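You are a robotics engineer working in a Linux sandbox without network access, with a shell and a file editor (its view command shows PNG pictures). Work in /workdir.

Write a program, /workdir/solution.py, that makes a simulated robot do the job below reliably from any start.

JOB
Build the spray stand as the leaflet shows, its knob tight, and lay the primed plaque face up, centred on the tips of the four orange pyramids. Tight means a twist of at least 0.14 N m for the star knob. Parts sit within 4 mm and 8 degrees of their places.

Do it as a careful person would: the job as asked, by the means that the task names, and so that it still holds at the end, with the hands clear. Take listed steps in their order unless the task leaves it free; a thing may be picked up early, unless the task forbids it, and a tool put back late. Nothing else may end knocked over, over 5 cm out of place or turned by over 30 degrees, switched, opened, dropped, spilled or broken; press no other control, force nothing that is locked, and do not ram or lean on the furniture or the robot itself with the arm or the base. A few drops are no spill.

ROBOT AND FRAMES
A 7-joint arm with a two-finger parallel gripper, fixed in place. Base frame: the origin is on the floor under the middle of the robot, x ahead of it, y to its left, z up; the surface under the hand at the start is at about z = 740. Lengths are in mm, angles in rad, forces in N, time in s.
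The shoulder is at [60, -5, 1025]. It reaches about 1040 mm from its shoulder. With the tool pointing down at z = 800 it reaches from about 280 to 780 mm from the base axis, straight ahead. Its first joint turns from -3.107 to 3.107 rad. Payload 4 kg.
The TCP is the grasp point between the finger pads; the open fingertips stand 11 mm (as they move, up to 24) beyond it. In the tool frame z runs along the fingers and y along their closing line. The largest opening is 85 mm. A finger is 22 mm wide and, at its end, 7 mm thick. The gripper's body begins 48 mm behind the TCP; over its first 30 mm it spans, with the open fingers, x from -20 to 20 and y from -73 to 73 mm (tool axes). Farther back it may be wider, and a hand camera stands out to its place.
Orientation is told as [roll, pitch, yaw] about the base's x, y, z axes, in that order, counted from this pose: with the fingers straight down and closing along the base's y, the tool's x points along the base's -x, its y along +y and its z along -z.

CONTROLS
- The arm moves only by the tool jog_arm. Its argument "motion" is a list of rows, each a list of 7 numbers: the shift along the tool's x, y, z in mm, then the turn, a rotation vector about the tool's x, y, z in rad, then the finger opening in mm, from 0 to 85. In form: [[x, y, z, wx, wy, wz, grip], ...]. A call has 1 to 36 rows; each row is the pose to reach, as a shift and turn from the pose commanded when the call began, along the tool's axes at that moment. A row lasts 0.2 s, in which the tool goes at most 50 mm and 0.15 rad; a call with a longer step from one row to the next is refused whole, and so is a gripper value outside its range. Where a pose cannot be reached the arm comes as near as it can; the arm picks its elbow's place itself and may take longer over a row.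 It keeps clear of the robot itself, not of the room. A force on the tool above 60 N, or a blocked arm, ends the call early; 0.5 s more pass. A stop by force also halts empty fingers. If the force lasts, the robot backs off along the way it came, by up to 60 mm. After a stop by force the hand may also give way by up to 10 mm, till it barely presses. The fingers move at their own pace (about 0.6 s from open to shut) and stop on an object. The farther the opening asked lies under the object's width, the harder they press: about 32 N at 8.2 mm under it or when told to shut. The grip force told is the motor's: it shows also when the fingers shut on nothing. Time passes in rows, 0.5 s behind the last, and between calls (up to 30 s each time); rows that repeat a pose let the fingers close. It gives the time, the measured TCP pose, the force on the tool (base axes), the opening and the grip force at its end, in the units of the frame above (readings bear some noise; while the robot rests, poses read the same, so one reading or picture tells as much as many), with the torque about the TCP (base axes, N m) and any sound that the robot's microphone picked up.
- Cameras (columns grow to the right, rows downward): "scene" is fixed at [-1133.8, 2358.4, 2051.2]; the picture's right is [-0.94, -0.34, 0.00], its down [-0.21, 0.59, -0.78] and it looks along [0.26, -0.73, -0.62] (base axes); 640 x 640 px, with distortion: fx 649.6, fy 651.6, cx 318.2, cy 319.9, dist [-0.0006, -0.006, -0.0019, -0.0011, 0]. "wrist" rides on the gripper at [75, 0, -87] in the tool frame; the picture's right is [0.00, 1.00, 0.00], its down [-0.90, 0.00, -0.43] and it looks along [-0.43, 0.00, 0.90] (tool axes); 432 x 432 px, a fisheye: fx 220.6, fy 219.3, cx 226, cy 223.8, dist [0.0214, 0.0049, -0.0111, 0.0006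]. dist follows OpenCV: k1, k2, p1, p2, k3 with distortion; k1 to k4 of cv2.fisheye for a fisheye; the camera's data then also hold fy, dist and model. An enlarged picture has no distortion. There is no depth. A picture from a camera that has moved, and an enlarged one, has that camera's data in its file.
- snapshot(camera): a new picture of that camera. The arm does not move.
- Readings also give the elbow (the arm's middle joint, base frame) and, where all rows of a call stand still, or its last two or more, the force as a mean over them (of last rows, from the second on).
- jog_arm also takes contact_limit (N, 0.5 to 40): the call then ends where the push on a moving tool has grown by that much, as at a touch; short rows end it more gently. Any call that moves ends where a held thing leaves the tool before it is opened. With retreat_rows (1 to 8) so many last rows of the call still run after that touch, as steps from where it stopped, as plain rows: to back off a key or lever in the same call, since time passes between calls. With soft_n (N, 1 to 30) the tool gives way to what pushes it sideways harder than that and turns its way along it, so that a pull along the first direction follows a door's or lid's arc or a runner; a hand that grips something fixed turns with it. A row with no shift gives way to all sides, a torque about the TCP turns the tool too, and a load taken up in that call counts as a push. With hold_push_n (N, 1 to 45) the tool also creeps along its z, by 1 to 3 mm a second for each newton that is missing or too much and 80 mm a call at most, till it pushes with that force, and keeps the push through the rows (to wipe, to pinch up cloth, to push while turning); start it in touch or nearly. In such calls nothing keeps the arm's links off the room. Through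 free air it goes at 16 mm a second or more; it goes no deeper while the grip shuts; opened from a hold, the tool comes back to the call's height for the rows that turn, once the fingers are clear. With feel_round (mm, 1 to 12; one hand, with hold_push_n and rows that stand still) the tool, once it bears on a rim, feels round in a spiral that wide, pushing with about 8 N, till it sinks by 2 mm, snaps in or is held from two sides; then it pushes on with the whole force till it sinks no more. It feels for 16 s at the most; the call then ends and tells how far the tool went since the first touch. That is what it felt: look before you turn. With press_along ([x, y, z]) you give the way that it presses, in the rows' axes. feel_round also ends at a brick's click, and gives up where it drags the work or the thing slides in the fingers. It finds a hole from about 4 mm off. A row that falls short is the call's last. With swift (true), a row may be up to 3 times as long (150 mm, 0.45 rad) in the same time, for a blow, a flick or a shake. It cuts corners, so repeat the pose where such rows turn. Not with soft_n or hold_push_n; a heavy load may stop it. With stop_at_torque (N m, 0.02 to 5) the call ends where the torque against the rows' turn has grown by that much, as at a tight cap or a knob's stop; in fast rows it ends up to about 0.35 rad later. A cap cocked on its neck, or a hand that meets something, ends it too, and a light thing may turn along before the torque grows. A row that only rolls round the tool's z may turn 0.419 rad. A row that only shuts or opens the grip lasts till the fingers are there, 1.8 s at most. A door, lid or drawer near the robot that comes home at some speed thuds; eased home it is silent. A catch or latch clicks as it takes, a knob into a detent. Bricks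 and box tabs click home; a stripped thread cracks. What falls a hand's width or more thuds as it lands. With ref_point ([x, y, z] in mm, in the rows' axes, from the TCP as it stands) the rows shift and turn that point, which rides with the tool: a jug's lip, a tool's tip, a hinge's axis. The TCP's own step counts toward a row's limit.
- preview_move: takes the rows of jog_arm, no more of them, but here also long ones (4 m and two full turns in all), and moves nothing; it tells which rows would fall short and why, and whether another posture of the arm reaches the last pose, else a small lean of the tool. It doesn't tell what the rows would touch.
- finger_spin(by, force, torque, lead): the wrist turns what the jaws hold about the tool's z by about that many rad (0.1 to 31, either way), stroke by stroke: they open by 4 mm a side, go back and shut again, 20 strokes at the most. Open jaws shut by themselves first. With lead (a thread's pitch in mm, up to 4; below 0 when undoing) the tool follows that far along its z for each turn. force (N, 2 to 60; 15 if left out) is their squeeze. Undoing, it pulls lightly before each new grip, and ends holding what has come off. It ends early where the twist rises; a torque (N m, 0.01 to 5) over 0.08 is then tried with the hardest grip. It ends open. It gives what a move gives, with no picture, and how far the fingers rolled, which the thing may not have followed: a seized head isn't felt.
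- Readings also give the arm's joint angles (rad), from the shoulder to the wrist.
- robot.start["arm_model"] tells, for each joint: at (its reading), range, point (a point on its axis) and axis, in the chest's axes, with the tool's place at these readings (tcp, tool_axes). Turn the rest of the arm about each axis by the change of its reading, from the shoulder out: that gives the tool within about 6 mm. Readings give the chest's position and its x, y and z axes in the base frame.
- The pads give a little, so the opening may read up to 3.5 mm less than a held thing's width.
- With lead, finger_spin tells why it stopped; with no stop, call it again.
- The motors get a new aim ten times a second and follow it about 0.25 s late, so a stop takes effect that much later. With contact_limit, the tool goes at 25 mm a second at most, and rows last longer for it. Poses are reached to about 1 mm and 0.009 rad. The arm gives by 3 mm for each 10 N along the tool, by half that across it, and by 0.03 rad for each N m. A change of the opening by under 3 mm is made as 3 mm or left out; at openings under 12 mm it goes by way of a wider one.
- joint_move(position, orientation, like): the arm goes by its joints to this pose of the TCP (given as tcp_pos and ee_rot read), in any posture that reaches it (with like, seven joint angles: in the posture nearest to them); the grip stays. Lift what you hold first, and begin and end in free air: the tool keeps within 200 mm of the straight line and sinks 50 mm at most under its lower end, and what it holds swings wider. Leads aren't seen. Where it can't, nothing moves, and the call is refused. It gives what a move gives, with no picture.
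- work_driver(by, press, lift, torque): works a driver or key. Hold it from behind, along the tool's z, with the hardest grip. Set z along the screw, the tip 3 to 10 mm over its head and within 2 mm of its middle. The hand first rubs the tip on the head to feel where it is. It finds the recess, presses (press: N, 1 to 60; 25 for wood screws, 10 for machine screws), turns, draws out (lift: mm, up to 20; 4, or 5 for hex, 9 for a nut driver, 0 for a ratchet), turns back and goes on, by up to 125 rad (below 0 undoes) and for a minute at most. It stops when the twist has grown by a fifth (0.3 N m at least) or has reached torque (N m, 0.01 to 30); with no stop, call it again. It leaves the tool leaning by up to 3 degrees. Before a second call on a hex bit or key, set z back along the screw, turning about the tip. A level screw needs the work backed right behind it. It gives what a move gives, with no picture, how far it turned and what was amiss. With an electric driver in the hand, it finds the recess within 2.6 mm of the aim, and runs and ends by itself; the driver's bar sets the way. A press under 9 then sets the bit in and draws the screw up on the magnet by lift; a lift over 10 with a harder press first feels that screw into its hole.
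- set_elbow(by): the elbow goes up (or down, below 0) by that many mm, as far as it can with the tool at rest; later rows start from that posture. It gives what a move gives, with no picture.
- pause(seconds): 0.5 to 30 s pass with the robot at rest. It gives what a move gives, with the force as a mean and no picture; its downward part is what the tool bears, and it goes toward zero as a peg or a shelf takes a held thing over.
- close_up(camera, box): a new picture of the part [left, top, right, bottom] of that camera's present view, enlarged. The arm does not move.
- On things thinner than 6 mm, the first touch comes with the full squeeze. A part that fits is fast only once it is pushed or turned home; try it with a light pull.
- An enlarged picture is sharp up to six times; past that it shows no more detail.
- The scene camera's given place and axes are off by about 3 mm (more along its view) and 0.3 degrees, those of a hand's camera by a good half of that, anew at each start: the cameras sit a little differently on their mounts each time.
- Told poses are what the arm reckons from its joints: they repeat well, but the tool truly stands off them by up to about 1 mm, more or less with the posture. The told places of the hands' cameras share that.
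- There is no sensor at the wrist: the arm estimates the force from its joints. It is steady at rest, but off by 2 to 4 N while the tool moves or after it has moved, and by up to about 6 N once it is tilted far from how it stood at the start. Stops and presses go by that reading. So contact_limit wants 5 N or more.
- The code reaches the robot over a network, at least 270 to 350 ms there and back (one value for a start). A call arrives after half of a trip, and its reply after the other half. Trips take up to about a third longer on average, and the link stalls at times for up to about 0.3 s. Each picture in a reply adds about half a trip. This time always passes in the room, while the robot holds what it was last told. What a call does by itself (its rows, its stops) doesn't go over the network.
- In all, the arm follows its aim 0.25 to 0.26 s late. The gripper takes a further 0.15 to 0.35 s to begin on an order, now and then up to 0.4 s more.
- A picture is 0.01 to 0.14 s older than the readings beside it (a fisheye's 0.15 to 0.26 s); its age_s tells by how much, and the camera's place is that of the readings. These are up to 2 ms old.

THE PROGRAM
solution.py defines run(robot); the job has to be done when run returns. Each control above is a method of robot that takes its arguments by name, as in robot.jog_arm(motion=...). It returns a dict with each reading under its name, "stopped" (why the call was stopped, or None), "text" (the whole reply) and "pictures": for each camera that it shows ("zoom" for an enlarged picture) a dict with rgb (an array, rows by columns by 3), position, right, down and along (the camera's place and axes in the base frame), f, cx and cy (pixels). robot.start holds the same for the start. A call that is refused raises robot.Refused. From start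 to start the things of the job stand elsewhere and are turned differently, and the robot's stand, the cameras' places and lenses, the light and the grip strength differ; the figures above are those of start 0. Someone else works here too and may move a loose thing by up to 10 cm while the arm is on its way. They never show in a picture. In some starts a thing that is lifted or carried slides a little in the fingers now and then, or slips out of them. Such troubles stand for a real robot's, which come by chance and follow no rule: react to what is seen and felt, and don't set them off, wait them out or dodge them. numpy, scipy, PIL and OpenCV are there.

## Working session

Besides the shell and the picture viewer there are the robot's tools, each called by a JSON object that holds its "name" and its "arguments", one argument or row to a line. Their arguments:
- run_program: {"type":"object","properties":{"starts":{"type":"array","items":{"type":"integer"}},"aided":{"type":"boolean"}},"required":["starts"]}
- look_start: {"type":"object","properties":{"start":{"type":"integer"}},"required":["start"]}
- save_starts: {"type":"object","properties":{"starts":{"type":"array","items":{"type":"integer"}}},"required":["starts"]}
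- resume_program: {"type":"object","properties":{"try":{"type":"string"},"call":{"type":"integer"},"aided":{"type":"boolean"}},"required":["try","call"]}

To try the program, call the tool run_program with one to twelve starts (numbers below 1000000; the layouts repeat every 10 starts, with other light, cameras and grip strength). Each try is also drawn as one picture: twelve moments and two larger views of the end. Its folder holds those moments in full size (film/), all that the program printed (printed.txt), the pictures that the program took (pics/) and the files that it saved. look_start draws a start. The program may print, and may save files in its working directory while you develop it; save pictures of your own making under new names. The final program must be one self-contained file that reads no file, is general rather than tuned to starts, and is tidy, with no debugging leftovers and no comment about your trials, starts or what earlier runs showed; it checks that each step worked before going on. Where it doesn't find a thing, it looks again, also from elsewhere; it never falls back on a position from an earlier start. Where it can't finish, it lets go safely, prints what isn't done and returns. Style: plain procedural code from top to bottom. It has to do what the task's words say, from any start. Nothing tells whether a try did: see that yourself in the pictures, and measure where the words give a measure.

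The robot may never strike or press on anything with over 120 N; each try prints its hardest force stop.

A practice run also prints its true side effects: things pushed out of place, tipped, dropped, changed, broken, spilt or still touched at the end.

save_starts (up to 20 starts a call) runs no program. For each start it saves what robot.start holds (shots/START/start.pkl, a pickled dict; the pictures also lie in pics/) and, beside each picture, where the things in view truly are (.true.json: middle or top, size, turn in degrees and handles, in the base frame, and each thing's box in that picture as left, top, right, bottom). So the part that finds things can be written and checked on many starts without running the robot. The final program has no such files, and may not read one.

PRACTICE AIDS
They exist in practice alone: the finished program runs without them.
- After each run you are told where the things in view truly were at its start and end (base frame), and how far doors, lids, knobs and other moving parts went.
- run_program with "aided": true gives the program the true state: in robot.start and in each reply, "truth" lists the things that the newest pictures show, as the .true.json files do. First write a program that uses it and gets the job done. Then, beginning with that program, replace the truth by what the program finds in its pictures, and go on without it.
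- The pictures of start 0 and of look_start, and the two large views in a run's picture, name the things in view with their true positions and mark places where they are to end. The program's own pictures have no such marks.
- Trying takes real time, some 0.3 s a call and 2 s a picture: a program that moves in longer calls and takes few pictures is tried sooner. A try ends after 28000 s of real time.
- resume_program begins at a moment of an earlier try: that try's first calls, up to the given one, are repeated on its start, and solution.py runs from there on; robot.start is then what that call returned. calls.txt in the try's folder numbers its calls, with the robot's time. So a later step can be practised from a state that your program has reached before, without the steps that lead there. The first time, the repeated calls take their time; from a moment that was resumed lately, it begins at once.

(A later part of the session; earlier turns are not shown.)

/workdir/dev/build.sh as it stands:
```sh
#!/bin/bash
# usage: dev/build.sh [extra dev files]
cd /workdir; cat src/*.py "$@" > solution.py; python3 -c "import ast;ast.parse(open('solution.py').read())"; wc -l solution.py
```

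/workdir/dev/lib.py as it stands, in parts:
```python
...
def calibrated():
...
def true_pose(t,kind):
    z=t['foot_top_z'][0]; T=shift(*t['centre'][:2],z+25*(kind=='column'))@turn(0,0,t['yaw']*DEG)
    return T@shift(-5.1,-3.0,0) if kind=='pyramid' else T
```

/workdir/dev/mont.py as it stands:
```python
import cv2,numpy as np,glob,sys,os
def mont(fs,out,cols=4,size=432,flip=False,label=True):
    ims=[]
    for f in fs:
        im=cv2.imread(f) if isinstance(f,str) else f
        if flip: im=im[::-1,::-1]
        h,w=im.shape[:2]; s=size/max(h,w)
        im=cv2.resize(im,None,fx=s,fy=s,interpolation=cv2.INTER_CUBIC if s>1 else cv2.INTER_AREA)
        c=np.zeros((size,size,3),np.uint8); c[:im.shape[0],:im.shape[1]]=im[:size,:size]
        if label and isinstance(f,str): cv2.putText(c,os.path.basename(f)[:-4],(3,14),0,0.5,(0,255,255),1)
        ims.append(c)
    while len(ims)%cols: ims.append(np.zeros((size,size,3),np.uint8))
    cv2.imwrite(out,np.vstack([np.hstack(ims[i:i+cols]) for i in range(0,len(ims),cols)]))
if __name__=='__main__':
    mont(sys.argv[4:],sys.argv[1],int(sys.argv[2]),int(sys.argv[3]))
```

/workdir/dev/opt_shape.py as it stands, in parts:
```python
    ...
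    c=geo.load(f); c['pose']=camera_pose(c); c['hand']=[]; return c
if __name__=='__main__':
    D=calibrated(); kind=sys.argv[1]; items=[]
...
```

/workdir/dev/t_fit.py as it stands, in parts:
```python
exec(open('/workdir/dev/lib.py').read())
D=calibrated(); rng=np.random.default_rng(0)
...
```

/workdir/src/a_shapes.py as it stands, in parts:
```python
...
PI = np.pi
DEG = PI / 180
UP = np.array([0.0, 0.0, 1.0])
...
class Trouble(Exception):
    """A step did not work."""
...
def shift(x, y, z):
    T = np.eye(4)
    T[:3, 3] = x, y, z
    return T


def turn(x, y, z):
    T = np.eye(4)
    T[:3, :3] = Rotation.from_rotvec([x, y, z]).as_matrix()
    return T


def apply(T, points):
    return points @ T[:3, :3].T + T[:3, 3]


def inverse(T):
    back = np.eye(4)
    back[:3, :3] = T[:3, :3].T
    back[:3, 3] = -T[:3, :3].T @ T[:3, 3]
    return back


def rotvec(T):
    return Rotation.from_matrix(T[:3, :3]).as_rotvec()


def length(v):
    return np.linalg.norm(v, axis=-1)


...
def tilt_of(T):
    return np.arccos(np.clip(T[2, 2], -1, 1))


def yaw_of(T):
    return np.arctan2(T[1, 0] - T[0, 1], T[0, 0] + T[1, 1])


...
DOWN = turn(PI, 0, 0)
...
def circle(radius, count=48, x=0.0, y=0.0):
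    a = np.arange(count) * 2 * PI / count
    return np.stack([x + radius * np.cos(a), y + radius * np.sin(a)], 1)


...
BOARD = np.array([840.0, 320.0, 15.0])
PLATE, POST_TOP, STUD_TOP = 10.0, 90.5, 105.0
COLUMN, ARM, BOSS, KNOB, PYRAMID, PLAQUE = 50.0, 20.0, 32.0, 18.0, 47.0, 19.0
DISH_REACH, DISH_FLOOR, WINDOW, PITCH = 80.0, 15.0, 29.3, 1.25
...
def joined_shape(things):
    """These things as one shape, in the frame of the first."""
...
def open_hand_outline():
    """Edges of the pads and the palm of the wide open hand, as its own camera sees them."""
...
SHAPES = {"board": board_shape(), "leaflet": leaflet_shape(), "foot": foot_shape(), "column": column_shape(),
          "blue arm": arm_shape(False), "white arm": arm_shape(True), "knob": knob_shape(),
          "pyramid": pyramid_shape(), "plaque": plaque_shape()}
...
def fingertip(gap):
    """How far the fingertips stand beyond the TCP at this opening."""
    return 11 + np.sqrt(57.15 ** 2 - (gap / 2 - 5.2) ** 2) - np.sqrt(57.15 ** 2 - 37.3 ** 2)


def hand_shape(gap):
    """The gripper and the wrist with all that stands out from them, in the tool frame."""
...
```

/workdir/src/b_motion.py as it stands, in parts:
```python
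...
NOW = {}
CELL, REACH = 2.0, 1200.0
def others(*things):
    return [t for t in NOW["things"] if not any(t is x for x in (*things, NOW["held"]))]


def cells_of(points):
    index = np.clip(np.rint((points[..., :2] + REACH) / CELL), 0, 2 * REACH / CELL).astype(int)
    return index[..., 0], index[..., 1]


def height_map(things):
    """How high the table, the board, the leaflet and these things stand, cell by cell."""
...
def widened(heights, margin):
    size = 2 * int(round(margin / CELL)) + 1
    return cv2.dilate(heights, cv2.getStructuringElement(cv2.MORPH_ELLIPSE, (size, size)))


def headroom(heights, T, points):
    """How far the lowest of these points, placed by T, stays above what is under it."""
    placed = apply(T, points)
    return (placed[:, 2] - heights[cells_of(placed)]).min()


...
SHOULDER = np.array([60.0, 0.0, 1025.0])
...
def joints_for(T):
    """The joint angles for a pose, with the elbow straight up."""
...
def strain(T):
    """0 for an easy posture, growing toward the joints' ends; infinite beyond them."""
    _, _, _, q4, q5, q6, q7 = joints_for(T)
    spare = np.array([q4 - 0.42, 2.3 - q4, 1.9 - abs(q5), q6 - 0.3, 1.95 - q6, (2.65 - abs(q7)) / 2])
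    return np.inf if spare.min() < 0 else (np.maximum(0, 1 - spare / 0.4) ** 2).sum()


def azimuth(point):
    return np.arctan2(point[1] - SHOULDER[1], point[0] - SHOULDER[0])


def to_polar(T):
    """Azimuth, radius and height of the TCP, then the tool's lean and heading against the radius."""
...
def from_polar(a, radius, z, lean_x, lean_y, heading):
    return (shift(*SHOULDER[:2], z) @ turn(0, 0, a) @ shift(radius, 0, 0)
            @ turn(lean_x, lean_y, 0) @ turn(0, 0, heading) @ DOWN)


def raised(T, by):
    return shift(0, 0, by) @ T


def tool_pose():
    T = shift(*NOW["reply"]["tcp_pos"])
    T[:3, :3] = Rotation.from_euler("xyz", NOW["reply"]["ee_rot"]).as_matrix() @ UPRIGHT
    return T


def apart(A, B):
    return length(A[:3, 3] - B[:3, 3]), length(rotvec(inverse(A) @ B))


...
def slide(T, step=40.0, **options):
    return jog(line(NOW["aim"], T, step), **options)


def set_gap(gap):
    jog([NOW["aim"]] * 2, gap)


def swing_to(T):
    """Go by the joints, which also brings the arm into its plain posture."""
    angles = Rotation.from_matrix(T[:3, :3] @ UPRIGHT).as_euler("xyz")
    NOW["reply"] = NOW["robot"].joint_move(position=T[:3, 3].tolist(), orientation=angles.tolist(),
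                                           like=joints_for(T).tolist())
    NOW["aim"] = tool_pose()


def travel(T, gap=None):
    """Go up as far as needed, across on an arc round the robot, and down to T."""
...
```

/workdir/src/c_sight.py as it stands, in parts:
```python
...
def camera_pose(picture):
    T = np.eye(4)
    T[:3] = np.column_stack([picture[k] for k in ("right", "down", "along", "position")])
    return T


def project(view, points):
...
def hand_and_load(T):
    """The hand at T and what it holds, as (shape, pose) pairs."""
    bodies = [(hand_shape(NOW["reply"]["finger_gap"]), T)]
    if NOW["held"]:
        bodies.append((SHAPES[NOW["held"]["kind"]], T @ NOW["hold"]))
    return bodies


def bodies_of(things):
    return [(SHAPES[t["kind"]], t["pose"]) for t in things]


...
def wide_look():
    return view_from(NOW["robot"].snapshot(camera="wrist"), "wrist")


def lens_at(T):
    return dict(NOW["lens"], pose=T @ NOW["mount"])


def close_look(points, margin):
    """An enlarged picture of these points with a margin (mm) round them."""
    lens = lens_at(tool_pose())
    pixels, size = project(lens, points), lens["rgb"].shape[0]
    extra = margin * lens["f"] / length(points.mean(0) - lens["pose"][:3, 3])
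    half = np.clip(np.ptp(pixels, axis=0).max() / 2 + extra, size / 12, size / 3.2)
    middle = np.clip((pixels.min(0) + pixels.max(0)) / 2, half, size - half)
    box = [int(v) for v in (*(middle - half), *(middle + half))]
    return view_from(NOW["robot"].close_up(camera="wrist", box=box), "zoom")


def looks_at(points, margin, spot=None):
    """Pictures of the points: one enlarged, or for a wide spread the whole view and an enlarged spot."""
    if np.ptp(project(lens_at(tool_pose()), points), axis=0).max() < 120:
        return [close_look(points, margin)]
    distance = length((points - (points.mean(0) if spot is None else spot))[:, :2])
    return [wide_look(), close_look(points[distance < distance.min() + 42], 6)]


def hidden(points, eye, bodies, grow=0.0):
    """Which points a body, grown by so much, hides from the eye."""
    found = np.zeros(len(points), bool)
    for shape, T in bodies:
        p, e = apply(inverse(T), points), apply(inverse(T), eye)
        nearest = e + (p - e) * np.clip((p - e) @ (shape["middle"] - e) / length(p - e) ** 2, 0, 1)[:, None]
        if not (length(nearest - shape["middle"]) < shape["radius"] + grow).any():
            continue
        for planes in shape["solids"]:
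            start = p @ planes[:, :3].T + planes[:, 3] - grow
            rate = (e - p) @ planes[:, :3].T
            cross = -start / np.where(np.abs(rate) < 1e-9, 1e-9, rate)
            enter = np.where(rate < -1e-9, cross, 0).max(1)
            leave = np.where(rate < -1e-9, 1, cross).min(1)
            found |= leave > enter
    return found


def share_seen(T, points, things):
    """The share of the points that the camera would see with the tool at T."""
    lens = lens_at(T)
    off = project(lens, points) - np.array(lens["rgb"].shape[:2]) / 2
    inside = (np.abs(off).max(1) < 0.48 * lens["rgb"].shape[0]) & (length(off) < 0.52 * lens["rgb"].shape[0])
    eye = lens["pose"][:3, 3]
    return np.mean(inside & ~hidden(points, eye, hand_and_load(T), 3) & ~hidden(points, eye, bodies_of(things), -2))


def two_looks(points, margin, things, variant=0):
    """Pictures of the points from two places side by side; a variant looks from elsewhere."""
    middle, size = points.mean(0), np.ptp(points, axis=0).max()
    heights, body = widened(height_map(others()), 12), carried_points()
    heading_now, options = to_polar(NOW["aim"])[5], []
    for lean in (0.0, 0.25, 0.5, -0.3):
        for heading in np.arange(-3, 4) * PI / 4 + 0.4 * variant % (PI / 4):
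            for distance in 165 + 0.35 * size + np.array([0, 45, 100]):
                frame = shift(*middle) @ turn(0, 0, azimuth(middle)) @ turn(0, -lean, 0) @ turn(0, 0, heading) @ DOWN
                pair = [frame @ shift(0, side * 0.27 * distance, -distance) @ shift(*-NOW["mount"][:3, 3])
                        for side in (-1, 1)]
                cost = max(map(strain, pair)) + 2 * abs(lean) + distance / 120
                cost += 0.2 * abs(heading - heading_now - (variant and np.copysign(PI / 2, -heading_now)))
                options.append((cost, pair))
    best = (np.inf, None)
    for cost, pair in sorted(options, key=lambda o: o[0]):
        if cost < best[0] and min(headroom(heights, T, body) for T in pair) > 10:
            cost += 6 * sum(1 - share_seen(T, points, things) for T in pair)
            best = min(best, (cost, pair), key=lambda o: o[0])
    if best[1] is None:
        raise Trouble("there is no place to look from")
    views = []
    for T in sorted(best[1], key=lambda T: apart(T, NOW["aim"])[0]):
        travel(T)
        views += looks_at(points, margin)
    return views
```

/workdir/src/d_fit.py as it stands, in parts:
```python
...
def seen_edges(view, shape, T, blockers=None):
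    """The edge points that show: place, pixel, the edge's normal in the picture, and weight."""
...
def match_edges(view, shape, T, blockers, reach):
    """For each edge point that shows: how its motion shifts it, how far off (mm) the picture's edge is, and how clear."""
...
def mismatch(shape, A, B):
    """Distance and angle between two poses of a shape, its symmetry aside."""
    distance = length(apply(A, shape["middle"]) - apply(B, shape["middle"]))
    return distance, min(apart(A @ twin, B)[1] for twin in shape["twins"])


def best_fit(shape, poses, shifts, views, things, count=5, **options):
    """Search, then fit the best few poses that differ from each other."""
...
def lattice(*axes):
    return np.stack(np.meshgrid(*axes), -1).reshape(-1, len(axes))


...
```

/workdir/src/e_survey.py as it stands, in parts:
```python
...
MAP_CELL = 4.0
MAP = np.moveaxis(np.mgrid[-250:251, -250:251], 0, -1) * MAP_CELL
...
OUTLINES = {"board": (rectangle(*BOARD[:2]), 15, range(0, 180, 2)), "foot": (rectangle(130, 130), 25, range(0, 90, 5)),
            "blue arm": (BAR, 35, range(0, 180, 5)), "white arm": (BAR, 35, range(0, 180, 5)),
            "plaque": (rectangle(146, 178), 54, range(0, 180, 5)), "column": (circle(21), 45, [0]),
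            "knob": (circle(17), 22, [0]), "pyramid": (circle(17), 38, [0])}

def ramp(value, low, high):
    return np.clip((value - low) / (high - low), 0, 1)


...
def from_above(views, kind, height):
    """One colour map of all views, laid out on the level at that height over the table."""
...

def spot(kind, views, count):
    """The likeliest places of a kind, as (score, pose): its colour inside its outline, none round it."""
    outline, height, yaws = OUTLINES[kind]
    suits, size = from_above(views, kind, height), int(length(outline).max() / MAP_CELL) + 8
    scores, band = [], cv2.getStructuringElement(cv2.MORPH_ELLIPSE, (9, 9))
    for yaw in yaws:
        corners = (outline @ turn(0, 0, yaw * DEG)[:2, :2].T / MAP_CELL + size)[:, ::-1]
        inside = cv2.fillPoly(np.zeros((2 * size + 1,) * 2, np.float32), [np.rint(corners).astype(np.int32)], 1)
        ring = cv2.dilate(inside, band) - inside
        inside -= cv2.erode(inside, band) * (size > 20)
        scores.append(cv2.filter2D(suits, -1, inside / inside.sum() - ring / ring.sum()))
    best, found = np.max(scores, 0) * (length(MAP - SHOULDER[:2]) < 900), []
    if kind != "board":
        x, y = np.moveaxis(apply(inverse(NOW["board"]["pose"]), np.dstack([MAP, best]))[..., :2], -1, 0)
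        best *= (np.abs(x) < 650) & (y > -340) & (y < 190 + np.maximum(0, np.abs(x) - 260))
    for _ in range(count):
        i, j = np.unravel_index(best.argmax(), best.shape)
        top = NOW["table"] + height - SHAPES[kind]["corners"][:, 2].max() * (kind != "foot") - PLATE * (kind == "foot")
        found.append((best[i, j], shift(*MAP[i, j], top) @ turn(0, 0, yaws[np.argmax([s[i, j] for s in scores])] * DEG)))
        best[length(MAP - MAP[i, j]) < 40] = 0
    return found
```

```bash
cd /workdir; python3 - <<'E'
s=open('src/c_sight.py').read()
a=s.index('def looks_at'); b=s.index('def hidden(')
s=s[:a]+'''def looks_at(points, margin):
    """Enlarged pictures of those of the points that are in view, as many as it takes to show them sharp."""
    lens = lens_at(tool_pose())
    points = points[in_view(lens, points)]
    if len(points) < 8:
        return []
    pixels = project(lens, points)
    along = pixels[:, np.ptp(pixels, axis=0).argmax()]
    if np.ptp(along) < 160:
        return [close_look(points, margin)]
    first = along < (along.min() + along.max()) / 2
    return looks_at(points[first], margin) + looks_at(points[~first], margin)


'''+s[b:]
s=s.replace('''def close_look(''','''def in_view(lens, points):
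    size = lens["rgb"].shape[0]
    off = project(lens, points) - size / 2
    return (np.abs(off).max(1) < 0.48 * size) & (length(off) < 0.52 * size)


def close_look(''')
a=s.index('    off = project(lens, points) - np.array'); b=s.index('def two_looks')
s=s[:a]+'''    eye = lens["pose"][:3, 3]
    return np.mean(in_view(lens, points) & ~hidden(points, eye, hand_and_load(T), 3)
                   & ~hidden(points, eye, bodies_of(things), -2))


'''+s[b:]
open('src/c_sight.py','w').write(s)

s=open('src/e_survey.py').read()
a=s.index('def spot(')
s=s[:a]+'''def spot(kind, views, count, raised_by=0.0):
    """The likeliest poses of a kind, with their scores: its colour inside its outline, none round it."""
    outline, height, yaws = OUTLINES[kind]
    suits, size = from_above(views, kind, height + raised_by), int(length(outline).max() / MAP_CELL) + 8
    scores, band = [], cv2.getStructuringElement(cv2.MORPH_ELLIPSE, (9, 9))
    for yaw in yaws:
        corners = (outline @ turn(0, 0, yaw * DEG)[:2, :2].T / MAP_CELL + size)[:, ::-1]
        inside = cv2.fillPoly(np.zeros((2 * size + 1,) * 2, np.float32), [np.rint(corners).astype(np.int32)], 1)
        ring = cv2.dilate(inside, band) - inside
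        inside -= cv2.erode(inside, band) * (size > 20)
        scores.append(cv2.filter2D(suits, -1, inside / inside.sum() - ring / ring.sum()))
    best, found = np.max(scores, 0) * (length(MAP - SHOULDER[:2]) < 900), []
    if kind != "board":
        x, y = np.moveaxis(apply(inverse(NOW["board"]), np.dstack([MAP, best]))[..., :2], -1, 0)
        best *= (np.abs(x) < 650) & (y > -340) & (y < 190 + np.maximum(0, np.abs(x) - 260))
        alike = [t for t in others() if t["known"] and (t["kind"] == kind or {kind, t["kind"]} <= GREY)]
        best *= (widened(height_map(alike), 6) <= widened(height_map([]), 6))[cells_of(MAP)]
    for _ in range(count):
        i, j = np.unravel_index(best.argmax(), best.shape)
        yaw = yaws[np.argmax([score[i, j] for score in scores])] * DEG
        found.append((best[i, j], shift(*MAP[i, j], NOW["table"] + ORIGINS[kind] + raised_by) @ turn(0, 0, yaw)))
        best[length(MAP - MAP[i, j]) < 40] = 0
    return found


# ---------------------------------------------------------------- finding

def calibrate_camera():
    """Work out where the camera truly sits on the hand, from its picture of the open fingers."""
    for _ in range(3):
        view = dict(close_look(apply(tool_pose(), np.array([[0, -45, 0], [0, 45, 0]])), 12), hand=[])
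        steps = np.arange(-9, 9.1, 1.5)
        poses = [view["tool"] @ shift(*s) for s in lattice(steps[1:-1], steps[2:-2], steps)]
        T, share, _ = best_fit(open_hand_outline(), poses, np.zeros((1, 3)), [view], [], 3,
                               loose=np.array([9, 9, 9, 1e-4, 1e-4, 1e-4]), reaches=(1.5, 1, 1, 0.7, 0.5))
        if share > 0.6:
            NOW["mount"][:3, 3] -= (inverse(view["tool"]) @ T)[:3, 3]
            return
        travel(from_polar(*to_polar(NOW["aim"]) + [0.15, 0, 0, 0, 0, 0.5]))
    print("The camera's place on the hand could not be checked.")


def look_down_on(point, variant=0):
    """A wide picture from high over a point; a variant looks from elsewhere."""
    side = (0, 1, -1)[variant % 3]
    radius = np.clip(length((point - SHOULDER)[:2]) - 130 - 50 * abs(side), 380, 540)
    travel(from_polar(azimuth(point) + 0.15 * side, radius, NOW["table"] + 330 - 50 * abs(side), 0, -0.2, -0.8 * side))
    return wide_look()


def survey(variant=0):
    places = apply(NOW["board"], np.array([[-300, 0, 0], [0, 0, 0], [330, 0, 0]]))
    nearest_first = 1 if length(places[0] - NOW["aim"][:3, 3]) < length(places[2] - NOW["aim"][:3, 3]) else -1
    return [look_down_on(place, variant) for place in places[::nearest_first]]


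def find_board():
    """Look round from the start pose till the board shows. Returns pictures that cover it."""
    ahead, views = azimuth(NOW["aim"][:3, 3]), []
    for sweep in (0, 0.55, -0.55, -1.1, 1.1):
        views.append(look_down_on(from_polar(ahead + sweep, 600, 0, 0, 0, 0)[:3, 3]))
        score, NOW["board"] = spot("board", views, 1)[0]
        if score > 0.2:
            views += survey()
            T = spot("board", views, 1)[0][1]
            T, share, _ = fit(SHAPES["board"], T, views, loose=UPRIGHT_ONLY, reaches=(10, 8, 5, 3, 2, 1.5))
            if share > 0.35:
                NOW["board"] = T if T[:2, 1] @ T[:2, 3] > 0 else T @ turn(0, 0, PI)
                NOW["table"] = T[2, 3] - BOARD[2]
                NOW["fixtures"] = [{"kind": "board", "pose": NOW["board"]},
                                   {"kind": "leaflet", "pose": NOW["board"] @ shift(0, 190, -BOARD[2])}]
                NOW["bare"] = from_above(views, "wood", 0) > 0.5
                return views
    raise Trouble("the board was not found")


def measure(thing, variant=0):
    """Look closely where a thing is thought to be; the foot counts with all that is on it. True if it is there."""
    group = NOW["stand"] if thing is NOW["stand"][0] else [thing]
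    shape = joined_shape(group) if len(group) > 1 else SHAPES[thing["kind"]]
    around = [t for t in others(*group) if t["known"]]
    views = two_looks(apply(thing["pose"], shape["skin"][::7]), 16, around, variant)
    sure = SURE[thing["kind"]]
    T, share = locate(shape, thing["pose"], views, around, sure)
    thing["known"] = share > sure - 0.12
    if thing["known"]:
        change = T @ inverse(thing["pose"])
        for member in group:
            member["pose"] = change @ member["pose"]
    return thing["known"]


def find(thing, views=None):
    """Find a thing: where it was, else by its colour in the views, else in new views from elsewhere."""
    thing["known"] = False
    if views is None and measure(thing):
        return
    for variant in range(4):
        views = views if views and not variant else survey(variant)
        for score, guess in spot(thing["kind"], views, 3):
            if score > 0.15:
                thing["pose"] = guess
                if measure(thing, variant):
                    return
    raise Trouble(f"the {thing['kind']} was not found")


def find_parts():
    views = find_board()
    for kind in ("foot", "plaque", "blue arm", "white arm", "column", "knob", *["pyramid"] * 4):
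        NOW["things"].append({"kind": kind, "pose": spot(kind, views, 1)[0][1], "known": True})
    NOW["stand"] = NOW["things"][:1]
    for thing in sorted(NOW["things"], key=lambda t: azimuth(t["pose"][:3, 3])):
        if not measure(thing):
            find(thing, views)
    foot = NOW["stand"][0]
    foot["pose"] = min((foot["pose"] @ twin for twin in SHAPES["foot"]["twins"]), key=lambda T: apart(T, NOW["board"])[1])
'''
s=s.replace('''

def ramp(''','''# How high over the table a kind's origin is when it stands on the board.
ORIGINS = {"board": 15, "foot": 15, "blue arm": 15, "white arm": 15, "plaque": 35, "column": 33, "knob": 8, "pyramid": 13}
GREY = {"foot", "plaque", "white arm", "knob"}


def ramp(''',1)
open('src/e_survey.py','w').write(s)
E
cat > src/f_grasp.py <<'E'


# ---------------------------------------------------------------- planning grips

STANDOFF = 45.0


def grip(cost, tip, yaw, width, lean=0, roll=0):
    """Two ways, the camera on either side, to hold a part with the fingertips round its point `tip`."""
    frame = shift(*tip) @ turn(0, 0, yaw * DEG) @ DOWN @ turn(roll * DEG, 0, 0) @ turn(0, lean * DEG, 0)
    return [{"cost": cost, "width": width, "lean": lean,
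             "hold": inverse(frame @ turn(0, 0, flip) @ shift(0, 0, -fingertip(width)))} for flip in (0, PI)]


def corner_drop(lean):
    return 11 * abs(np.sin(lean * DEG))


GRIPS = {
    "column": [g for lean in (0, 15, 30, 40, 45, 50) for depth in (17, 23)
               for g in grip(lean / 25 + (depth == 17) * lean / 60, (0, 0, COLUMN / 2 - depth), 0, 34, lean)],
    "blue arm": [g for lean in (0, 15) for g in grip(lean / 10, (0, 0, 2.5 + corner_drop(lean)), 0, 34, lean)],
    "white arm": [g for lean in (0, 12) for g in grip(lean / 6, (0, 0, 22 + corner_drop(lean)), 0, 34, lean)],
    "knob": [g for lean in (0, 15, 30) for yaw, width in ((0, 33.5), (15, 35), (30, 36), (45, 35))
             for g in grip(lean / 15 + 0.3 * (yaw > 0), (0, 0, 4.5 + corner_drop(lean) / 2), yaw, width, lean)],
    "pyramid": [g for lean in (0, -15, 15) for cost, roll, tip in ((0, -32.5, (0.9, 0, 18.9)), (2, -20, (2, 0, 16.2)))
                for g in grip(cost + abs(lean) / 8, tip, 90, 30, lean, roll)],
    "plaque": [g for lean in (0, -15, 15, -30, 30) for x, y, yaw in ((0, 72.8, 0), (-56.3, 27, 90), (56.3, 27, 90))
               for g in grip(abs(lean) / 25 + yaw / 180, (x, y, 2.5 + corner_drop(lean)), yaw, 33, lean)]}


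def crowding(maps, T, width, opening):
    """0 if the hand has ample room at T and on its way there, more if it has little; infinite if none."""
    shut, wide = hand_shape(width)["skin"], hand_shape(opening)["skin"]
    points = np.vstack([shut, wide, wide - [0, 0, STANDOFF / 2], wide - [0, 0, STANDOFF]])
    return next((cost for cost, heights in maps if headroom(heights, T, points) > 1.2), np.inf)


def easiest(poses, way, maps):
    """Of several poses of a part, the one that is easiest for this grip: (cost, pose, opening)."""
    options, best = [], (np.inf, None, None)
    for pose in poses:
        T = pose @ inverse(way["hold"])
        if T[2, 2] < -0.6:
            options.append((strain(T) + strain(raised(T @ shift(0, 0, -STANDOFF), 30)) + 1 + T[2, 2], pose, T))
    for cost, pose, T in sorted(options, key=lambda o: o[0]):
        for extra, opening in ((0, way["width"] + 15), (1, way["width"] + 8)):
            if cost + extra < best[0]:
                total = cost + extra + crowding(maps, T, way["width"], opening)
                best = min(best, (total, pose, opening), key=lambda o: o[0])
    return best


def plan(thing, goals, obstacles, upright_grip=False):
    """The best way to take a thing and to set it down at one of the goals; its cost is infinite if there is none."""
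    heights, twins = height_map(obstacles), SHAPES[thing["kind"]]["twins"]
    maps = [(cost, widened(heights, margin)) for cost, margin in ((0, 12), (0.4, 8), (1.2, 4), (3, 2))]
    best = {"cost": np.inf}
    for way in sorted(GRIPS[thing["kind"]], key=lambda g: g["cost"]):
        if way["cost"] < best["cost"] and not (upright_grip and way["lean"]):
            taking, start, opening = easiest([thing["pose"] @ twin for twin in twins], way, maps)
            if way["cost"] + taking < best["cost"]:
                leaving, goal, release = easiest([goal @ twin for goal in goals for twin in twins], way, maps)
                if way["cost"] + taking + leaving < best["cost"]:
                    best = dict(way, cost=way["cost"] + taking + leaving, start=start, opening=opening,
                                goal=goal, release=release)
    return best


def free_places(thing):
    """Level poses on the board or the table, well clear of the other things and of the stand to be."""
    shape, ground = SHAPES[thing["kind"]], height_map([])
    taken = (height_map(others(thing) + stand_to_be()) > ground) | (widened(ground, 10) > -widened(-ground, 10))
    room = CELL * cv2.distanceTransform(np.uint8(~taken & (ground < NOW["table"] + 20)), cv2.DIST_L2, 3)
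    bare, options = cv2.erode(np.uint8(NOW["bare"]), np.ones((21, 21))), []
    for x, y in lattice(np.arange(-480, 481, 20), np.arange(-280, 101, 20)):
        place = apply(NOW["board"], np.array([x, y, 0]))
        place[2] = ground[cells_of(place)]
        cell = tuple(np.clip(np.rint((place[:2] - MAP[0, 0]) / MAP_CELL).astype(int), 0, len(MAP) - 1))
        if place[2] > NOW["table"] + 5 or bare[cell]:
            for yaw in np.arange(0, 360 / min(len(shape["twins"]), 4), 45) * DEG:
                T = shift(*place) @ turn(0, 0, yaw_of(NOW["board"]) + yaw) @ shift(0, 0, -shape["corners"][:, 2].min())
                clear = room[cells_of(apply(T, shape["corners"]))].min()
                cost = length(place - thing["pose"][:3, 3]) / 200 + abs(length((place - SHOULDER)[:2]) - 540) / 100
                if clear > 6 and room[cells_of(place)] > 6:
                    options.append((cost + 60 / min(clear, 45), T))
    return [T for _, T in sorted(options, key=lambda o: o[0])[:12]]


# ---------------------------------------------------------------- taking and setting down

def approach(T, back, stages, limit=8):
    """Near T in stages from the side `back`, making up for the arm's lag. Returns how far off a touch stopped it."""
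    for left in stages:
        for _ in range(3):
            before, lag = tool_pose(), NOW["aim"][:3, 3] - tool_pose()[:3, 3]
            stopped = slide(shift(*lag + left * back) @ T, 10, contact_limit=limit)
            if not stopped or apart(before, tool_pose())[0] < 1.5:
                break
        if stopped:
            break
    return (tool_pose()[:3, 3] - T[:3, 3]) @ back


def seen_near(shape, T, place, radius, things):
    """Fit a shape that stands at about T to pictures of its edges round a place, taken from here."""
    edges = apply(T, shape["edges"][:, :3])
    views = looks_at(edges[length((edges - place)[:, :2]) < radius], 10)
    if not views:
        return T, 0.0
    return fit(shape, T, views, things, np.array([3, 3, 0.02, 2e-4, 2e-4, 0.1]), reaches=(3, 2, 1.5, 1, 0.7))[:2]


def check_hold():
    """Measure how the held thing sits in the fingers."""
    kind, tool = NOW["held"]["kind"], tool_pose()
    shape, guess = SHAPES[kind], tool @ NOW["hold"]
    edges = apply(NOW["hold"], shape["edges"][:, :3])
    near = edges[length(edges[:, :2] - [20, 0]) < 62]
    views = [dict(view, hand=view["hand"][:1]) for view in looks_at(apply(tool, near), 10)]
    loose = np.array([2, 0.6, 2, 0.03, 0.1, 0.3 if kind == "knob" else 0.03])
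    best = fit(shape, guess, views, (), loose, tool)
    if best[1] < SURE[kind]:
        pivot, steps = tool @ shift(0, 0, 15), np.arange(-15, 15.1, 1.5)
        poses = [pivot @ turn(0, a * DEG, 0) @ inverse(pivot) @ guess for a in range(-45, 46, 3)]
        shifts = lattice(steps, [0], steps) @ tool[:3, :3].T
        best = max(best, best_fit(shape, poses, shifts, views, (), 8, loose=loose * [2, 1, 2, 1, 1, 1], axes=tool),
                   key=lambda f: f[2])
    if best[1] < SURE[kind] - 0.25:
        raise Trouble(f"the {kind} doesn't sit in the fingers as it should")
    NOW["hold"] = inverse(tool) @ best[0]


def take(thing, way):
    kind = thing["kind"]
    T = way["start"] @ inverse(way["hold"])
    standoff = T @ shift(0, 0, -STANDOFF)
    travel(raised(standoff, 25), way["opening"])
    thing["known"] = False
    if slide(standoff, contact_limit=8):
        raise Trouble(f"something is in the way over the {kind}")
    pose, share = seen_near(SHAPES[kind], way["start"], T[:3, 3], 75, others(thing))
    if share < SURE[kind] - 0.2 or apart(pose @ inverse(way["hold"]), T)[0] > 4:
        raise Trouble(f"the {kind} is not where it was")
    T = pose @ inverse(way["hold"])
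    if approach(T, -T[:3, 2], (30, 12, 0)) > 2.5:
        raise Trouble(f"the fingers met something at the {kind}")
    set_gap(0)
    if abs(NOW["reply"]["finger_gap"] - way["width"]) > 3.5:
        raise Trouble(f"the fingers missed the {kind}")
    NOW["held"], NOW["hold"], NOW["release"] = thing, way["hold"], way["release"]
    slide(raised(NOW["aim"], 20), 10)


def let_go():
    """Open the fingers and draw them back."""
    NOW["held"] = None
    set_gap(NOW["release"])
    slide(NOW["aim"] @ shift(0, 0, -STANDOFF), 15)


def hover(goal, height):
    """Carry the held thing to this height over its goal, and measure how it is held."""
    for _ in range(3):
        before = NOW["hold"]
        travel(raised(goal @ inverse(before), height))
        check_hold()
        if (np.array(apart(inverse(before), inverse(NOW["hold"]))) < (4, 0.08)).all():
            return


def set_down(goal):
    """Lower the held thing onto its goal, let go, and check that it has come to rest there."""
    thing = NOW["held"]
    if approach(goal @ inverse(NOW["hold"]), UP, (16, 6, 0), 6) > 3:
        raise Trouble(f"the {thing['kind']} met something on its way down")
    let_go()
    thing["pose"] = goal


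def park(thing):
    """Move a thing, upright, to a free place."""
    way = plan(thing, free_places(thing), others(thing))
    if way["cost"] == np.inf:
        raise Trouble(f"there is no way to take the {thing['kind']}")
    take(thing, way)
    hover(way["goal"], 30)
    set_down(way["goal"])
    find(thing)


def fetch(thing, goals, upright_grip=False):
    """Take a thing so that it can be set down at one of the goals, which is returned; first move it if need be."""
    for _ in range(3):
        way = plan(thing, goals, others(thing), upright_grip)
        if way["cost"] < 9:
            take(thing, way)
            return way["goal"]
        if plan(thing, free_places(thing), others(thing))["cost"] < np.inf:
            park(thing)
        else:
            loose = [t for t in others(thing, *NOW["stand"]) if SHAPES[t["kind"]]["radius"] < 60]
            park(min(loose, key=lambda t: apart(t["pose"], thing["pose"])[0]))
    raise Trouble(f"there is no way to bring the {thing['kind']} to its place")
E
cat > src/g_job.py <<'E'


# ---------------------------------------------------------------- the job

# Where the parts belong, in the foot's frame.
PLACES = {"column": shift(0, 0, PLATE + COLUMN / 2) @ turn(0, 0, PI / 4),
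          "blue arm": shift(0, 0, PLATE + COLUMN) @ turn(0, 0, PI / 4),
          "white arm": shift(0, 0, PLATE + COLUMN) @ turn(0, 0, 3 * PI / 4),
          "knob": shift(0, 0, PLATE + COLUMN + BOSS)}


def all_of(kind):
    return [t for t in NOW["things"] if t["kind"] == kind]


def place_of(kind):
    return NOW["stand"][0]["pose"] @ PLACES[kind]


def stand_to_be():
    return [{"kind": kind, "pose": place_of(kind)} for kind in PLACES]


def sits_at(thing, goal, distance, angle):
    return (np.array(mismatch(SHAPES[thing["kind"]], thing["pose"], goal)) < (distance, angle * DEG)).all()


def aimed_anew(goal, radius):
    """The goal, put right by a look at the stand from where the hand is now."""
    foot = NOW["stand"][0]
    T, share = seen_near(joined_shape(NOW["stand"]), foot["pose"], goal[:3, 3], radius, others(*NOW["stand"]))
    moved = (apply(T @ inverse(foot["pose"]), goal[:3, 3]) - goal[:3, 3])
    if share < 0.3 or length(moved) > 3:
        foot["known"] = False
        raise Trouble("the stand is not where it was")
    return shift(*moved) @ goal


def clear_room():
    """Move what lies under the arms' places, where the hand could no longer get at it."""
    for thing in all_of("knob") + all_of("pyramid"):
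        over = widened(height_map(stand_to_be()), 8)[cells_of(apply(thing["pose"], SHAPES[thing["kind"]]["skin"]))]
        if over.max() > NOW["table"] + 60:
            park(thing)


def slip_over_post(kind):
    thing, foot = all_of(kind)[0], NOW["stand"][0]
    if not sits_at(thing, place_of(kind), 2.5, 6):
        goal = fetch(thing, [place_of(kind)])
        bottom = goal[2, 3] + SHAPES[kind]["corners"][:, 2].min() + (kind == "white arm") * ARM / 2
        to_post = foot["pose"][2, 3] + POST_TOP - bottom
        for _ in range(3):
            hover(goal, to_post + STUD_TOP - POST_TOP + 16)
            T = aimed_anew(goal, 130) @ inverse(NOW["hold"])
            if approach(T, UP, (to_post + 18, to_post + 5, -0.5), 10) < 2:
                break
        else:
            raise Trouble(f"the {kind} doesn't go over the post")
        let_go()
        thing["pose"] = goal
        find(thing)
        if not sits_at(thing, place_of(kind), 2.5, 6):
            raise Trouble(f"the {kind} is not seated")
    NOW["stand"].append(thing)


def screw_on_knob():
    knob, seat = all_of("knob")[0], place_of("knob")
    goal = fetch(knob, [seat @ turn(0, 0, a * DEG) for a in (0, 20, 40)], upright_grip=True)
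    to_stud = STUD_TOP - PLATE - COLUMN - BOSS
    hover(goal, to_stud + 16)
    goal = aimed_anew(goal, 45)
    approach(goal @ inverse(NOW["hold"]), UP, (to_stud + 8, to_stud, to_stud - 5.5), 6)
    NOW["held"], knob["pose"] = None, goal
    for _ in range(6):
        NOW["reply"] = NOW["robot"].finger_spin(by=25, force=15, torque=0.25, lead=PITCH)
        NOW["aim"], NOW["gap"] = tool_pose(), NOW["reply"]["finger_gap"]
        tight = "torque asked for" in str(NOW["reply"]["stopped"])
        if tight:
            break
    slide(raised(NOW["aim"], STANDOFF), 15)
    find(knob)
    if not tight or apart(knob["pose"], seat)[0] > 2.5:
        raise Trouble("the knob is not tight")
    NOW["stand"].append(knob)
    for thing in NOW["stand"][2:4]:
        find(thing)


def dishes():
    yaw = yaw_of(NOW["stand"][0]["pose"])
    return [shift(*apply(arm["pose"], np.array([side * DISH_REACH, 0, DISH_FLOOR]))) @ turn(0, 0, yaw)
            for arm in NOW["stand"][2:4] for side in (1, -1)]


def set_pyramids():
    for _ in range(8):
        empty = [dish for dish in dishes() if not any(sits_at(t, dish, 2.8, 5) for t in all_of("pyramid"))]
        loose = [t for t in all_of("pyramid") if not any(sits_at(t, dish, 2.8, 5) for dish in dishes())]
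        if not empty:
            return
        dish = max(empty, key=lambda T: length((T[:3, 3] - SHOULDER)[:2]))
        astray = [t for t in loose if apart(t["pose"], dish)[0] < 55]
        thing = min(astray or loose, key=lambda t: plan(t, [dish], others(t))["cost"])
        goal = fetch(thing, [dish])
        hover(goal, 30)
        set_down(aimed_anew(goal, 50))
        find(thing)
    raise Trouble("the pyramids don't stand in their dishes")


def lay_plaque():
    plaque = all_of("plaque")[0]
    for _ in range(3):
        tips = np.mean([apply(t["pose"], PYRAMID * UP) for t in all_of("pyramid")], 0)
        goal = shift(*tips) @ turn(0, 0, yaw_of(NOW["stand"][0]["pose"]))
        if sits_at(plaque, goal, 2.5, 3):
            return
        goal = fetch(plaque, [goal])
        hover(goal, 30)
        set_down(goal)
        find(plaque)
    raise Trouble("the plaque doesn't lie centred on the pyramids")


def recover():
    """Put down what the hand holds, get clear, and find again what may have moved."""
    if NOW["held"]:
        thing = NOW["held"]
        way = dict(hold=NOW["hold"], width=NOW["reply"]["finger_gap"])
        goals = [goal @ twin for goal in free_places(thing) for twin in SHAPES[thing["kind"]]["twins"]]
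        _, goal, NOW["release"] = easiest(goals, way, [(0, widened(height_map(others()), 4))])
        travel(raised(goal @ inverse(NOW["hold"]), 30))
        approach(goal @ inverse(NOW["hold"]), UP, (0,), 6)
        let_go()
    elif NOW["aim"][2, 3] < NOW["table"] + 200:
        set_gap(max(NOW["gap"], min(85, NOW["reply"]["finger_gap"] + 10)))
        slide(NOW["aim"] @ shift(0, 0, -25), 15, contact_limit=10)
    for thing in NOW["things"]:
        if not thing["known"]:
            find(thing)


def persist(step, *arguments):
    """Do a step; when something goes wrong, put things right and try again."""
    for attempt in range(6):
        try:
            if attempt:
                recover()
            return step(*arguments)
        except Trouble as trouble:
            print(f"Setback: {trouble}.")
    raise Trouble("it failed again and again")


def run(robot):
    NOW.update(robot=robot, reply=robot.start, gap=85, held=None, things=[], fixtures=[], table=740.0,
               lens=robot.start["pictures"]["wrist"])
    NOW["aim"] = tool_pose()
    NOW["mount"] = inverse(tool_pose()) @ camera_pose(NOW["lens"])
    swing_to(from_polar(azimuth(NOW["aim"][:3, 3]), 480, NOW["table"] + 320, 0, 0, 0))
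    calibrate_camera()
    find_parts()
    persist(slip_over_post, "column")
    persist(clear_room)
    persist(slip_over_post, "blue arm")
    persist(slip_over_post, "white arm")
    persist(screw_on_knob)
    persist(set_pyramids)
    persist(lay_plaque)
    look_down_on(NOW["board"][:3, 3])
    print("Done.")
E
cat > dev/trace.py <<'E'


# ---- dev tracing
import pickle, time, builtins, traceback
LOG=open('log.txt','w'); T00=time.process_time(); COUNT=[0]; KEEP=[]
np.set_printoptions(precision=2,suppress=True,linewidth=200)
def log(*a): builtins.print('%5.0f'%NOW['reply'].get('clock',0) if 'reply' in NOW else '',*a,file=LOG,flush=True)
def print(*a): log('PRINT',*a); builtins.print(*a)
def ps(T): return '[%.1f %.1f %.1f | yaw %.1f tilt %.1f]'%(*T[:3,3],yaw_of(T)/DEG,tilt_of(T)/DEG)
def kind_of(shape): return next((k for k,s in SHAPES.items() if s is shape),'stand')
def overlay(view,shape,T,things=()):
    im=(255*(view['rgb'][...,::-1]/255.)**0.7).astype(np.uint8).copy(); bl=view['hand']+bodies_of(things)
    _,px,_,_=seen_edges(view,shape,T,bl); _,off,clear,_=match_edges(view,shape,T,bl,1.0)
    hits=np.minimum(1,2*clear)*np.exp(-(off/(0.55+shape['radius']/300))**2)
    for (u,v),h in zip(px,hits): cv2.circle(im,(int(round(u*8)),int(round(v*8))),8,(0,255,0) if h>.5 else (0,0,255),-1,cv2.LINE_AA,3)
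    return im
def dump(tag,shape,T,views,things,share,guess):
    COUNT[0]+=1; name='v%03d_%s_%s'%(COUNT[0],tag,kind_of(shape).replace(' ','_'))
    if views: cv2.imwrite(name+'.jpg',np.hstack([overlay(v,shape,T,things) for v in views]))
    log(name,'share %.2f'%share,ps(T),'d',(apply(T,shape['middle'])-apply(guess,shape['middle'])),'rot',rotvec(T@inverse(guess))/DEG,'n',len(views))
    pickle.dump(dict(tag=tag,kind=kind_of(shape),T=T,guess=guess,things=[dict(t) for t in things],stand=[dict(t) for t in NOW.get('stand',[])],gap=NOW['reply']['finger_gap'],held=NOW['held'] and (NOW['held']['kind'],NOW['hold']),
        views=[{k:x for k,x in v.items() if k not in('hand','slopes','maps','colours')} for v in views]),open(name+'.pkl','wb'))
VIEWS=[None]
_locate=locate
def locate(shape,guess,views,things,sure):
    T,q=_locate(shape,guess,views,things,sure); dump('locate',shape,T,views,things,q,guess); return T,q
_fit=fit; FITS=[]
def fit(shape,T,views,*a,**k):
    r=_fit(shape,T,views,*a,**k); FITS.append((r,views)); del FITS[:-30]; return r
_seen_near=seen_near
def seen_near(shape,T,place,radius,things):
    FITS.clear(); U,q=_seen_near(shape,T,place,radius,things); dump('near',shape,U,FITS[-1][1] if FITS else [],things,q,T); return U,q
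_check_hold=check_hold
def check_hold():
    FITS.clear(); H=NOW['hold']; sh=SHAPES[NOW['held']['kind']]
    try: _check_hold()
    finally:
        r,views=max(FITS,key=lambda f:f[0][2]); dump('hold',sh,r[0],views,[],r[1],tool_pose()@H)
        N=inverse(tool_pose())@r[0]; log('   hold change (tool axes)',apply(N,sh['middle'])-apply(H,sh['middle']),rotvec(N@inverse(H))/DEG,'gap',NOW['reply']['finger_gap'])
_plan=plan
def plan(thing,*a,**k):
    t=time.process_time(); w=_plan(thing,*a,**k)
    log('plan',thing['kind'],ps(thing['pose']),'cost %.2f'%w['cost'],*([] if w['cost']==np.inf else ['lean',w['lean'],'w',w['width'],w['opening'],w['release'],'q',joints_for(w['start']@inverse(w['hold']))[3:],joints_for(w['goal']@inverse(w['hold']))[3:],'goal',ps(w['goal'])]),'%.1fs'%(time.process_time()-t)); return w
_jog=jog
def jog(poses,gap=None,**o):
    r=_jog(poses,gap,**o)
    if r or o or gap is not None: log('  jog',len(poses),gap,o,'err',(tool_pose()-poses[-1])[:3,3].round(1),'F',NOW['reply']['wrist_force'],'gap',NOW['reply']['finger_gap'],r and r[:70])
    return r
_spot=spot
def spot(kind,views,count,*a):
    r=_spot(kind,views,count,*a); log('spot',kind,[('%.2f'%s,ps(T)) for s,T in r]); return r
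_find_board=find_board
def find_board():
    r=_find_board(); log('board',ps(NOW['board']),'share',FITS[-1][0][1],'mount',NOW['mount'][:3,3]); return r
class Spy:
    def __init__(s,r): s.r=r; s.start=r.start; s.Refused=r.Refused; s.n=0
    def __getattr__(s,k):
        def f(**a):
            s.n+=1; r=getattr(s.r,k)(**a)
            if k=='finger_spin': log('call',s.n,'spin',a,r['tcp_pos'],r['finger_gap'],r['stopped'],[l for l in r['text'].split('\n') if 'roll' in l or 'sound' in l])
            elif 'sound' in r.get('text',''): log('call',s.n,[l for l in r['text'].split('\n') if 'sound' in l])
            return r
        return f
_persist=persist
def persist(step,*a):
    log('==== STEP',step.__name__,a,'after call',NOW['robot'].n); return _persist(step,*a)
_run=run
def run(robot):
    try: _run(Spy(robot))
    except Exception: print(traceback.format_exc()[-900:])
    log('cpu %.0f'%(time.process_time()-T00),'calls',NOW['robot'].n)
    for t in NOW['things']: log('END',t['kind'],ps(t['pose']))
E
dev/build.sh dev/trace.py
cat > dev/t_plan.py <<'E'
exec(open('/workdir/dev/lib.py').read())
D=calibrated()
def setup(d):
    b=[t for t in d['truth'] if t['kind']=='board'][0]; B=shift(*b['centre'][:2],755)@turn(0,0,b['yaw']*DEG)
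    NOW.update(table=740.,board=B,held=None,fixtures=[{"kind": "board", "pose": B},{"kind": "leaflet", "pose": B @ shift(0, 190, -15)}],things=[])
    for c in d['close']:
        T=true_pose(c['truth'],c['kind'])
        if c['truth']['tilt']: T=locate(SHAPES[c['kind']],c['guess'],c['views'],[],0.7)[0]
        NOW['things'].append(dict(kind=c['kind'],pose=T,known=True))
    NOW['stand']=all_of('foot'); NOW['bare']=from_above(d['survey'],'wood',0)>0.5
def show(tag,w): return '%s %.1f'%(tag,w['cost'])+('' if w['cost']==np.inf else ' l%d'%w['lean'])
if __name__=='__main__':
  for d in D[2:]:
    setup(d); out=[]; t0=time.time()
    def do(t,goals,**k):
        w=plan(t,goals,others(t),**k); out.append(show(t['kind'][:3],w))
        if w['cost']>=9:
            w=plan(t,free_places(t),others(t)); out.append(show('PARK',w))
            if w['cost']<np.inf:
                t['pose']=w['goal']; w=plan(t,goals,others(t),**k); out.append(show('again',w))
        t['pose']=w.get('goal',goals[0])
    def park(t):
        w=plan(t,free_places(t),others(t)); out.append(show('park',w)+str(apply(inverse(NOW['board']),w['goal'][:3,3]).round().astype(int).tolist()).replace(' ','')); t['pose']=w['goal']
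    for k in ('column','blue arm','white arm','knob'):
        t=all_of(k)[0]; do(t,[place_of(k)@turn(0,0,a*DEG) for a in ((0,20,40) if k=='knob' else (0,))],upright_grip=k=='knob'); NOW['stand'].append(t)
        if k=='column': clear_room()
    loose=all_of('pyramid')
    for dish in sorted(dishes(),key=lambda T:-length((T[:3,3]-SHOULDER)[:2])):
        t=min(loose,key=lambda t: plan(t,[dish],others(t))['cost']); loose=[x for x in loose if x is not t]; do(t,[dish])
    do(all_of('plaque')[0],[NOW['stand'][0]['pose']@shift(0,0,122)])
    print(d['name'][-2:],' | '.join(out),'%.0fs'%(time.time()-t0))
E
python3 dev/t_plan.py
```

```text
1449 solution.py
20 col 1.2 l0 | park 2.2 l-15[-160,20,0] | blu 1.2 l0 | whi 1.2 l0 | kno 0.0 l0 | pyr 1.6 l0 | pyr 2.4 l0 | pyr 3.1 l0 | pyr 3.3 l0 | pla 1.2 l15 2s
21 col 1.2 l0 | park 0.7 l0[160,-60,0] | park 0.3 l0[380,-260,-15] | blu 1.2 l0 | whi 1.2 l0 | kno 0.3 l0 | pyr 1.5 l0 | pyr 1.6 l0 | pyr 1.7 l0 | pyr 2.4 l0 | pla 1.2 l15 2s
22 col 4.8 l50 | blu 1.2 l0 | whi 1.2 l0 | kno 0.0 l0 | pyr 1.5 l0 | pyr 1.6 l0 | pyr 1.6 l0 | pyr inf | PARK inf | pla 1.3 l15 1s
23 col 1.2 l0 | park 0.3 l0[180,-80,0] | blu 1.2 l0 | whi 1.2 l0 | kno inf | PARK 3.0 l15 | again 0.0 l0 | pyr 1.5 l0 | pyr 1.6 l0 | pyr 1.9 l0 | pyr 2.5 l0 | pla 1.2 l15 2s
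24 col 1.2 l0 | park 0.3 l0[160,-60,0] | blu 1.2 l0 | whi 1.2 l0 | kno inf | PARK 2.5 l15 | again 0.0 l0 | pyr 1.5 l0 | pyr 2.0 l0 | pyr 1.5 l0 | pyr 2.4 l0 | pla 2.8 l30 2s
25 col 3.9 l40 | park 0.3 l0[160,-60,0] | blu 1.2 l0 | whi 1.4 l0 | kno inf | PARK 3.8 l30 | again 0.0 l0 | pyr 1.8 l0 | pyr 2.1 l0 | pyr 2.5 l0 | pyr 3.5 l0 | pla 1.0 l0 2s
26 col 1.2 l0 | park 0.3 l0[-160,20,0] | blu 1.2 l0 | whi 1.2 l0 | kno inf | PARK 2.8 l15 | again 0.0 l0 | pyr 1.5 l0 | pyr 1.5 l0 | pyr 1.6 l0 | pyr 2.1 l0 | pla 1.2 l15 2s
27 col inf | PARK inf | park 0.3 l0[-160,20,0] | park 2.1 l0[160,-80,0] | blu 1.2 l0 | whi 1.2 l0 | kno 1.5 l0 | pyr 1.5 l0 | pyr 1.5 l0 | pyr 1.5 l0 | pyr inf | PARK 2.9 l-15 | again 1.7 l0 | pla 1.3 l15 2s
28 col 1.2 l0 | park 0.3 l0[160,-240,-15] | blu 1.3 l0 | whi 1.4 l0 | kno inf | PARK 1.1 l15 | again 0.3 l0 | pyr 0.7 l0 | pyr 2.6 l0 | pyr 1.5 l0 | pyr 1.7 l0 | pla 2.8 l30 1s
29 col 1.2 l0 | park 0.3 l0[-460,-240,-15] | park 0.3 l0[160,-80,0] | blu 1.2 l0 | whi 1.1 l0 | kno inf | PARK 2.6 l15 | again 0.0 l0 | pyr 0.7 l0 | pyr 3.2 l15 | pyr 1.5 l0 | pyr 2.2 l0 | pla 2.7 l15 2s
```

{"name": "run_program", "arguments": {
  "starts": [1]
}}

```text
start 1: the program ran to its end; ended at 9 s after 2 calls; force stops 0; side effects: none; picture: runs/015_start1/film.png
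truly, at the start (base frame, mm): square column middle [416.0, -354.0, 765.0], turned -171.0 degrees; blue cross arm middle [627.0, 205.0, 765.0], turned 0.0 degrees; white cross arm middle [627.0, 320.0, 771.0], turned 0.0 degrees; orange pyramid middle [552.0, 108.0, 778.0], turned 120.0 degrees; orange pyramid middle [512.0, -47.0, 778.0], turned -174.0 degrees; orange pyramid middle [709.0, -222.0, 778.0], turned 15.0 degrees; orange pyramid middle [747.0, -63.0, 778.0], turned -157.0 degrees; primed plaque middle [672.0, -360.0, 784.0], turned -90.0 degrees; star knob middle [436.0, -277.0, 749.0], turned 95.0 degrees; stand foot middle [627.0, -50.0, 807.0], turned -90.0 degrees; spray kit board middle [627.0, -50.0, 757.0], turned -90.0 degrees; spray stand leaflet middle [928.0, -61.0, 873.0], turned -89.0 degrees
truly, at the end (base frame, mm): square column middle [416.0, -354.0, 765.0], turned -171.0 degrees; blue cross arm middle [627.0, 205.0, 765.0], turned 0.0 degrees; white cross arm middle [627.0, 320.0, 771.0], turned 0.0 degrees; orange pyramid middle [552.0, 108.0, 778.0], turned 120.0 degrees; orange pyramid middle [512.0, -47.0, 778.0], turned -174.0 degrees; orange pyramid middle [709.0, -222.0, 778.0], turned 15.0 degrees; orange pyramid middle [747.0, -63.0, 778.0], turned -157.0 degrees; primed plaque middle [672.0, -360.0, 784.0], turned -90.0 degrees; star knob middle [436.0, -277.0, 749.0], turned 95.0 degrees; stand foot middle [627.0, -50.0, 807.0], turned -90.0 degrees; spray kit board middle [627.0, -50.0, 757.0], turned -90.0 degrees
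1, 3)), [view], [], 3,
                  ~~~~~~~~^^^^^^^^^^^^^^^^^^^^^^^^^^^^^^^^^^^^^^^^^^^^^^^^^^^^^^^^^^^^^
                           loose=np.array([9, 9, 9, 1e-4, 1e-4, 1e-4]), reaches=(1.5, 1, 1, 0.7, 0.5))
                           ^^^^^^^^^^^^^^^^^^^^^^^^^^^^^^^^^^^^^^^^^^^^^^^^^^^^^^^^^^^^^^^^^^^^^^^^^^^
  File "solution.py", line 782, in best_fit
    if len(seeds) < count and all((np.array(mismatch(shape, T, S)) > (3.5, 10 / shape["radius"])).any() for S in seeds):
                              ~~~^^^^^^^^^^^^^^^^^^^^^^^^^^^^^^^^^^^^^^^^^^^^^^^^^^^^^^^^^^^^^^^^^^^^^^^^^^^^^^^^^^^^^^
  File "solution.py", line 782, in <genexpr>
    if len(seeds) < count and all((np.array(mismatch(shape, T, S)) > (3.5, 10 / shape["radius"])).any() for S in seeds):
                                                                           ~~~^~~~~~~~~~~~~~~~~
ZeroDivisionError: division by zero
```

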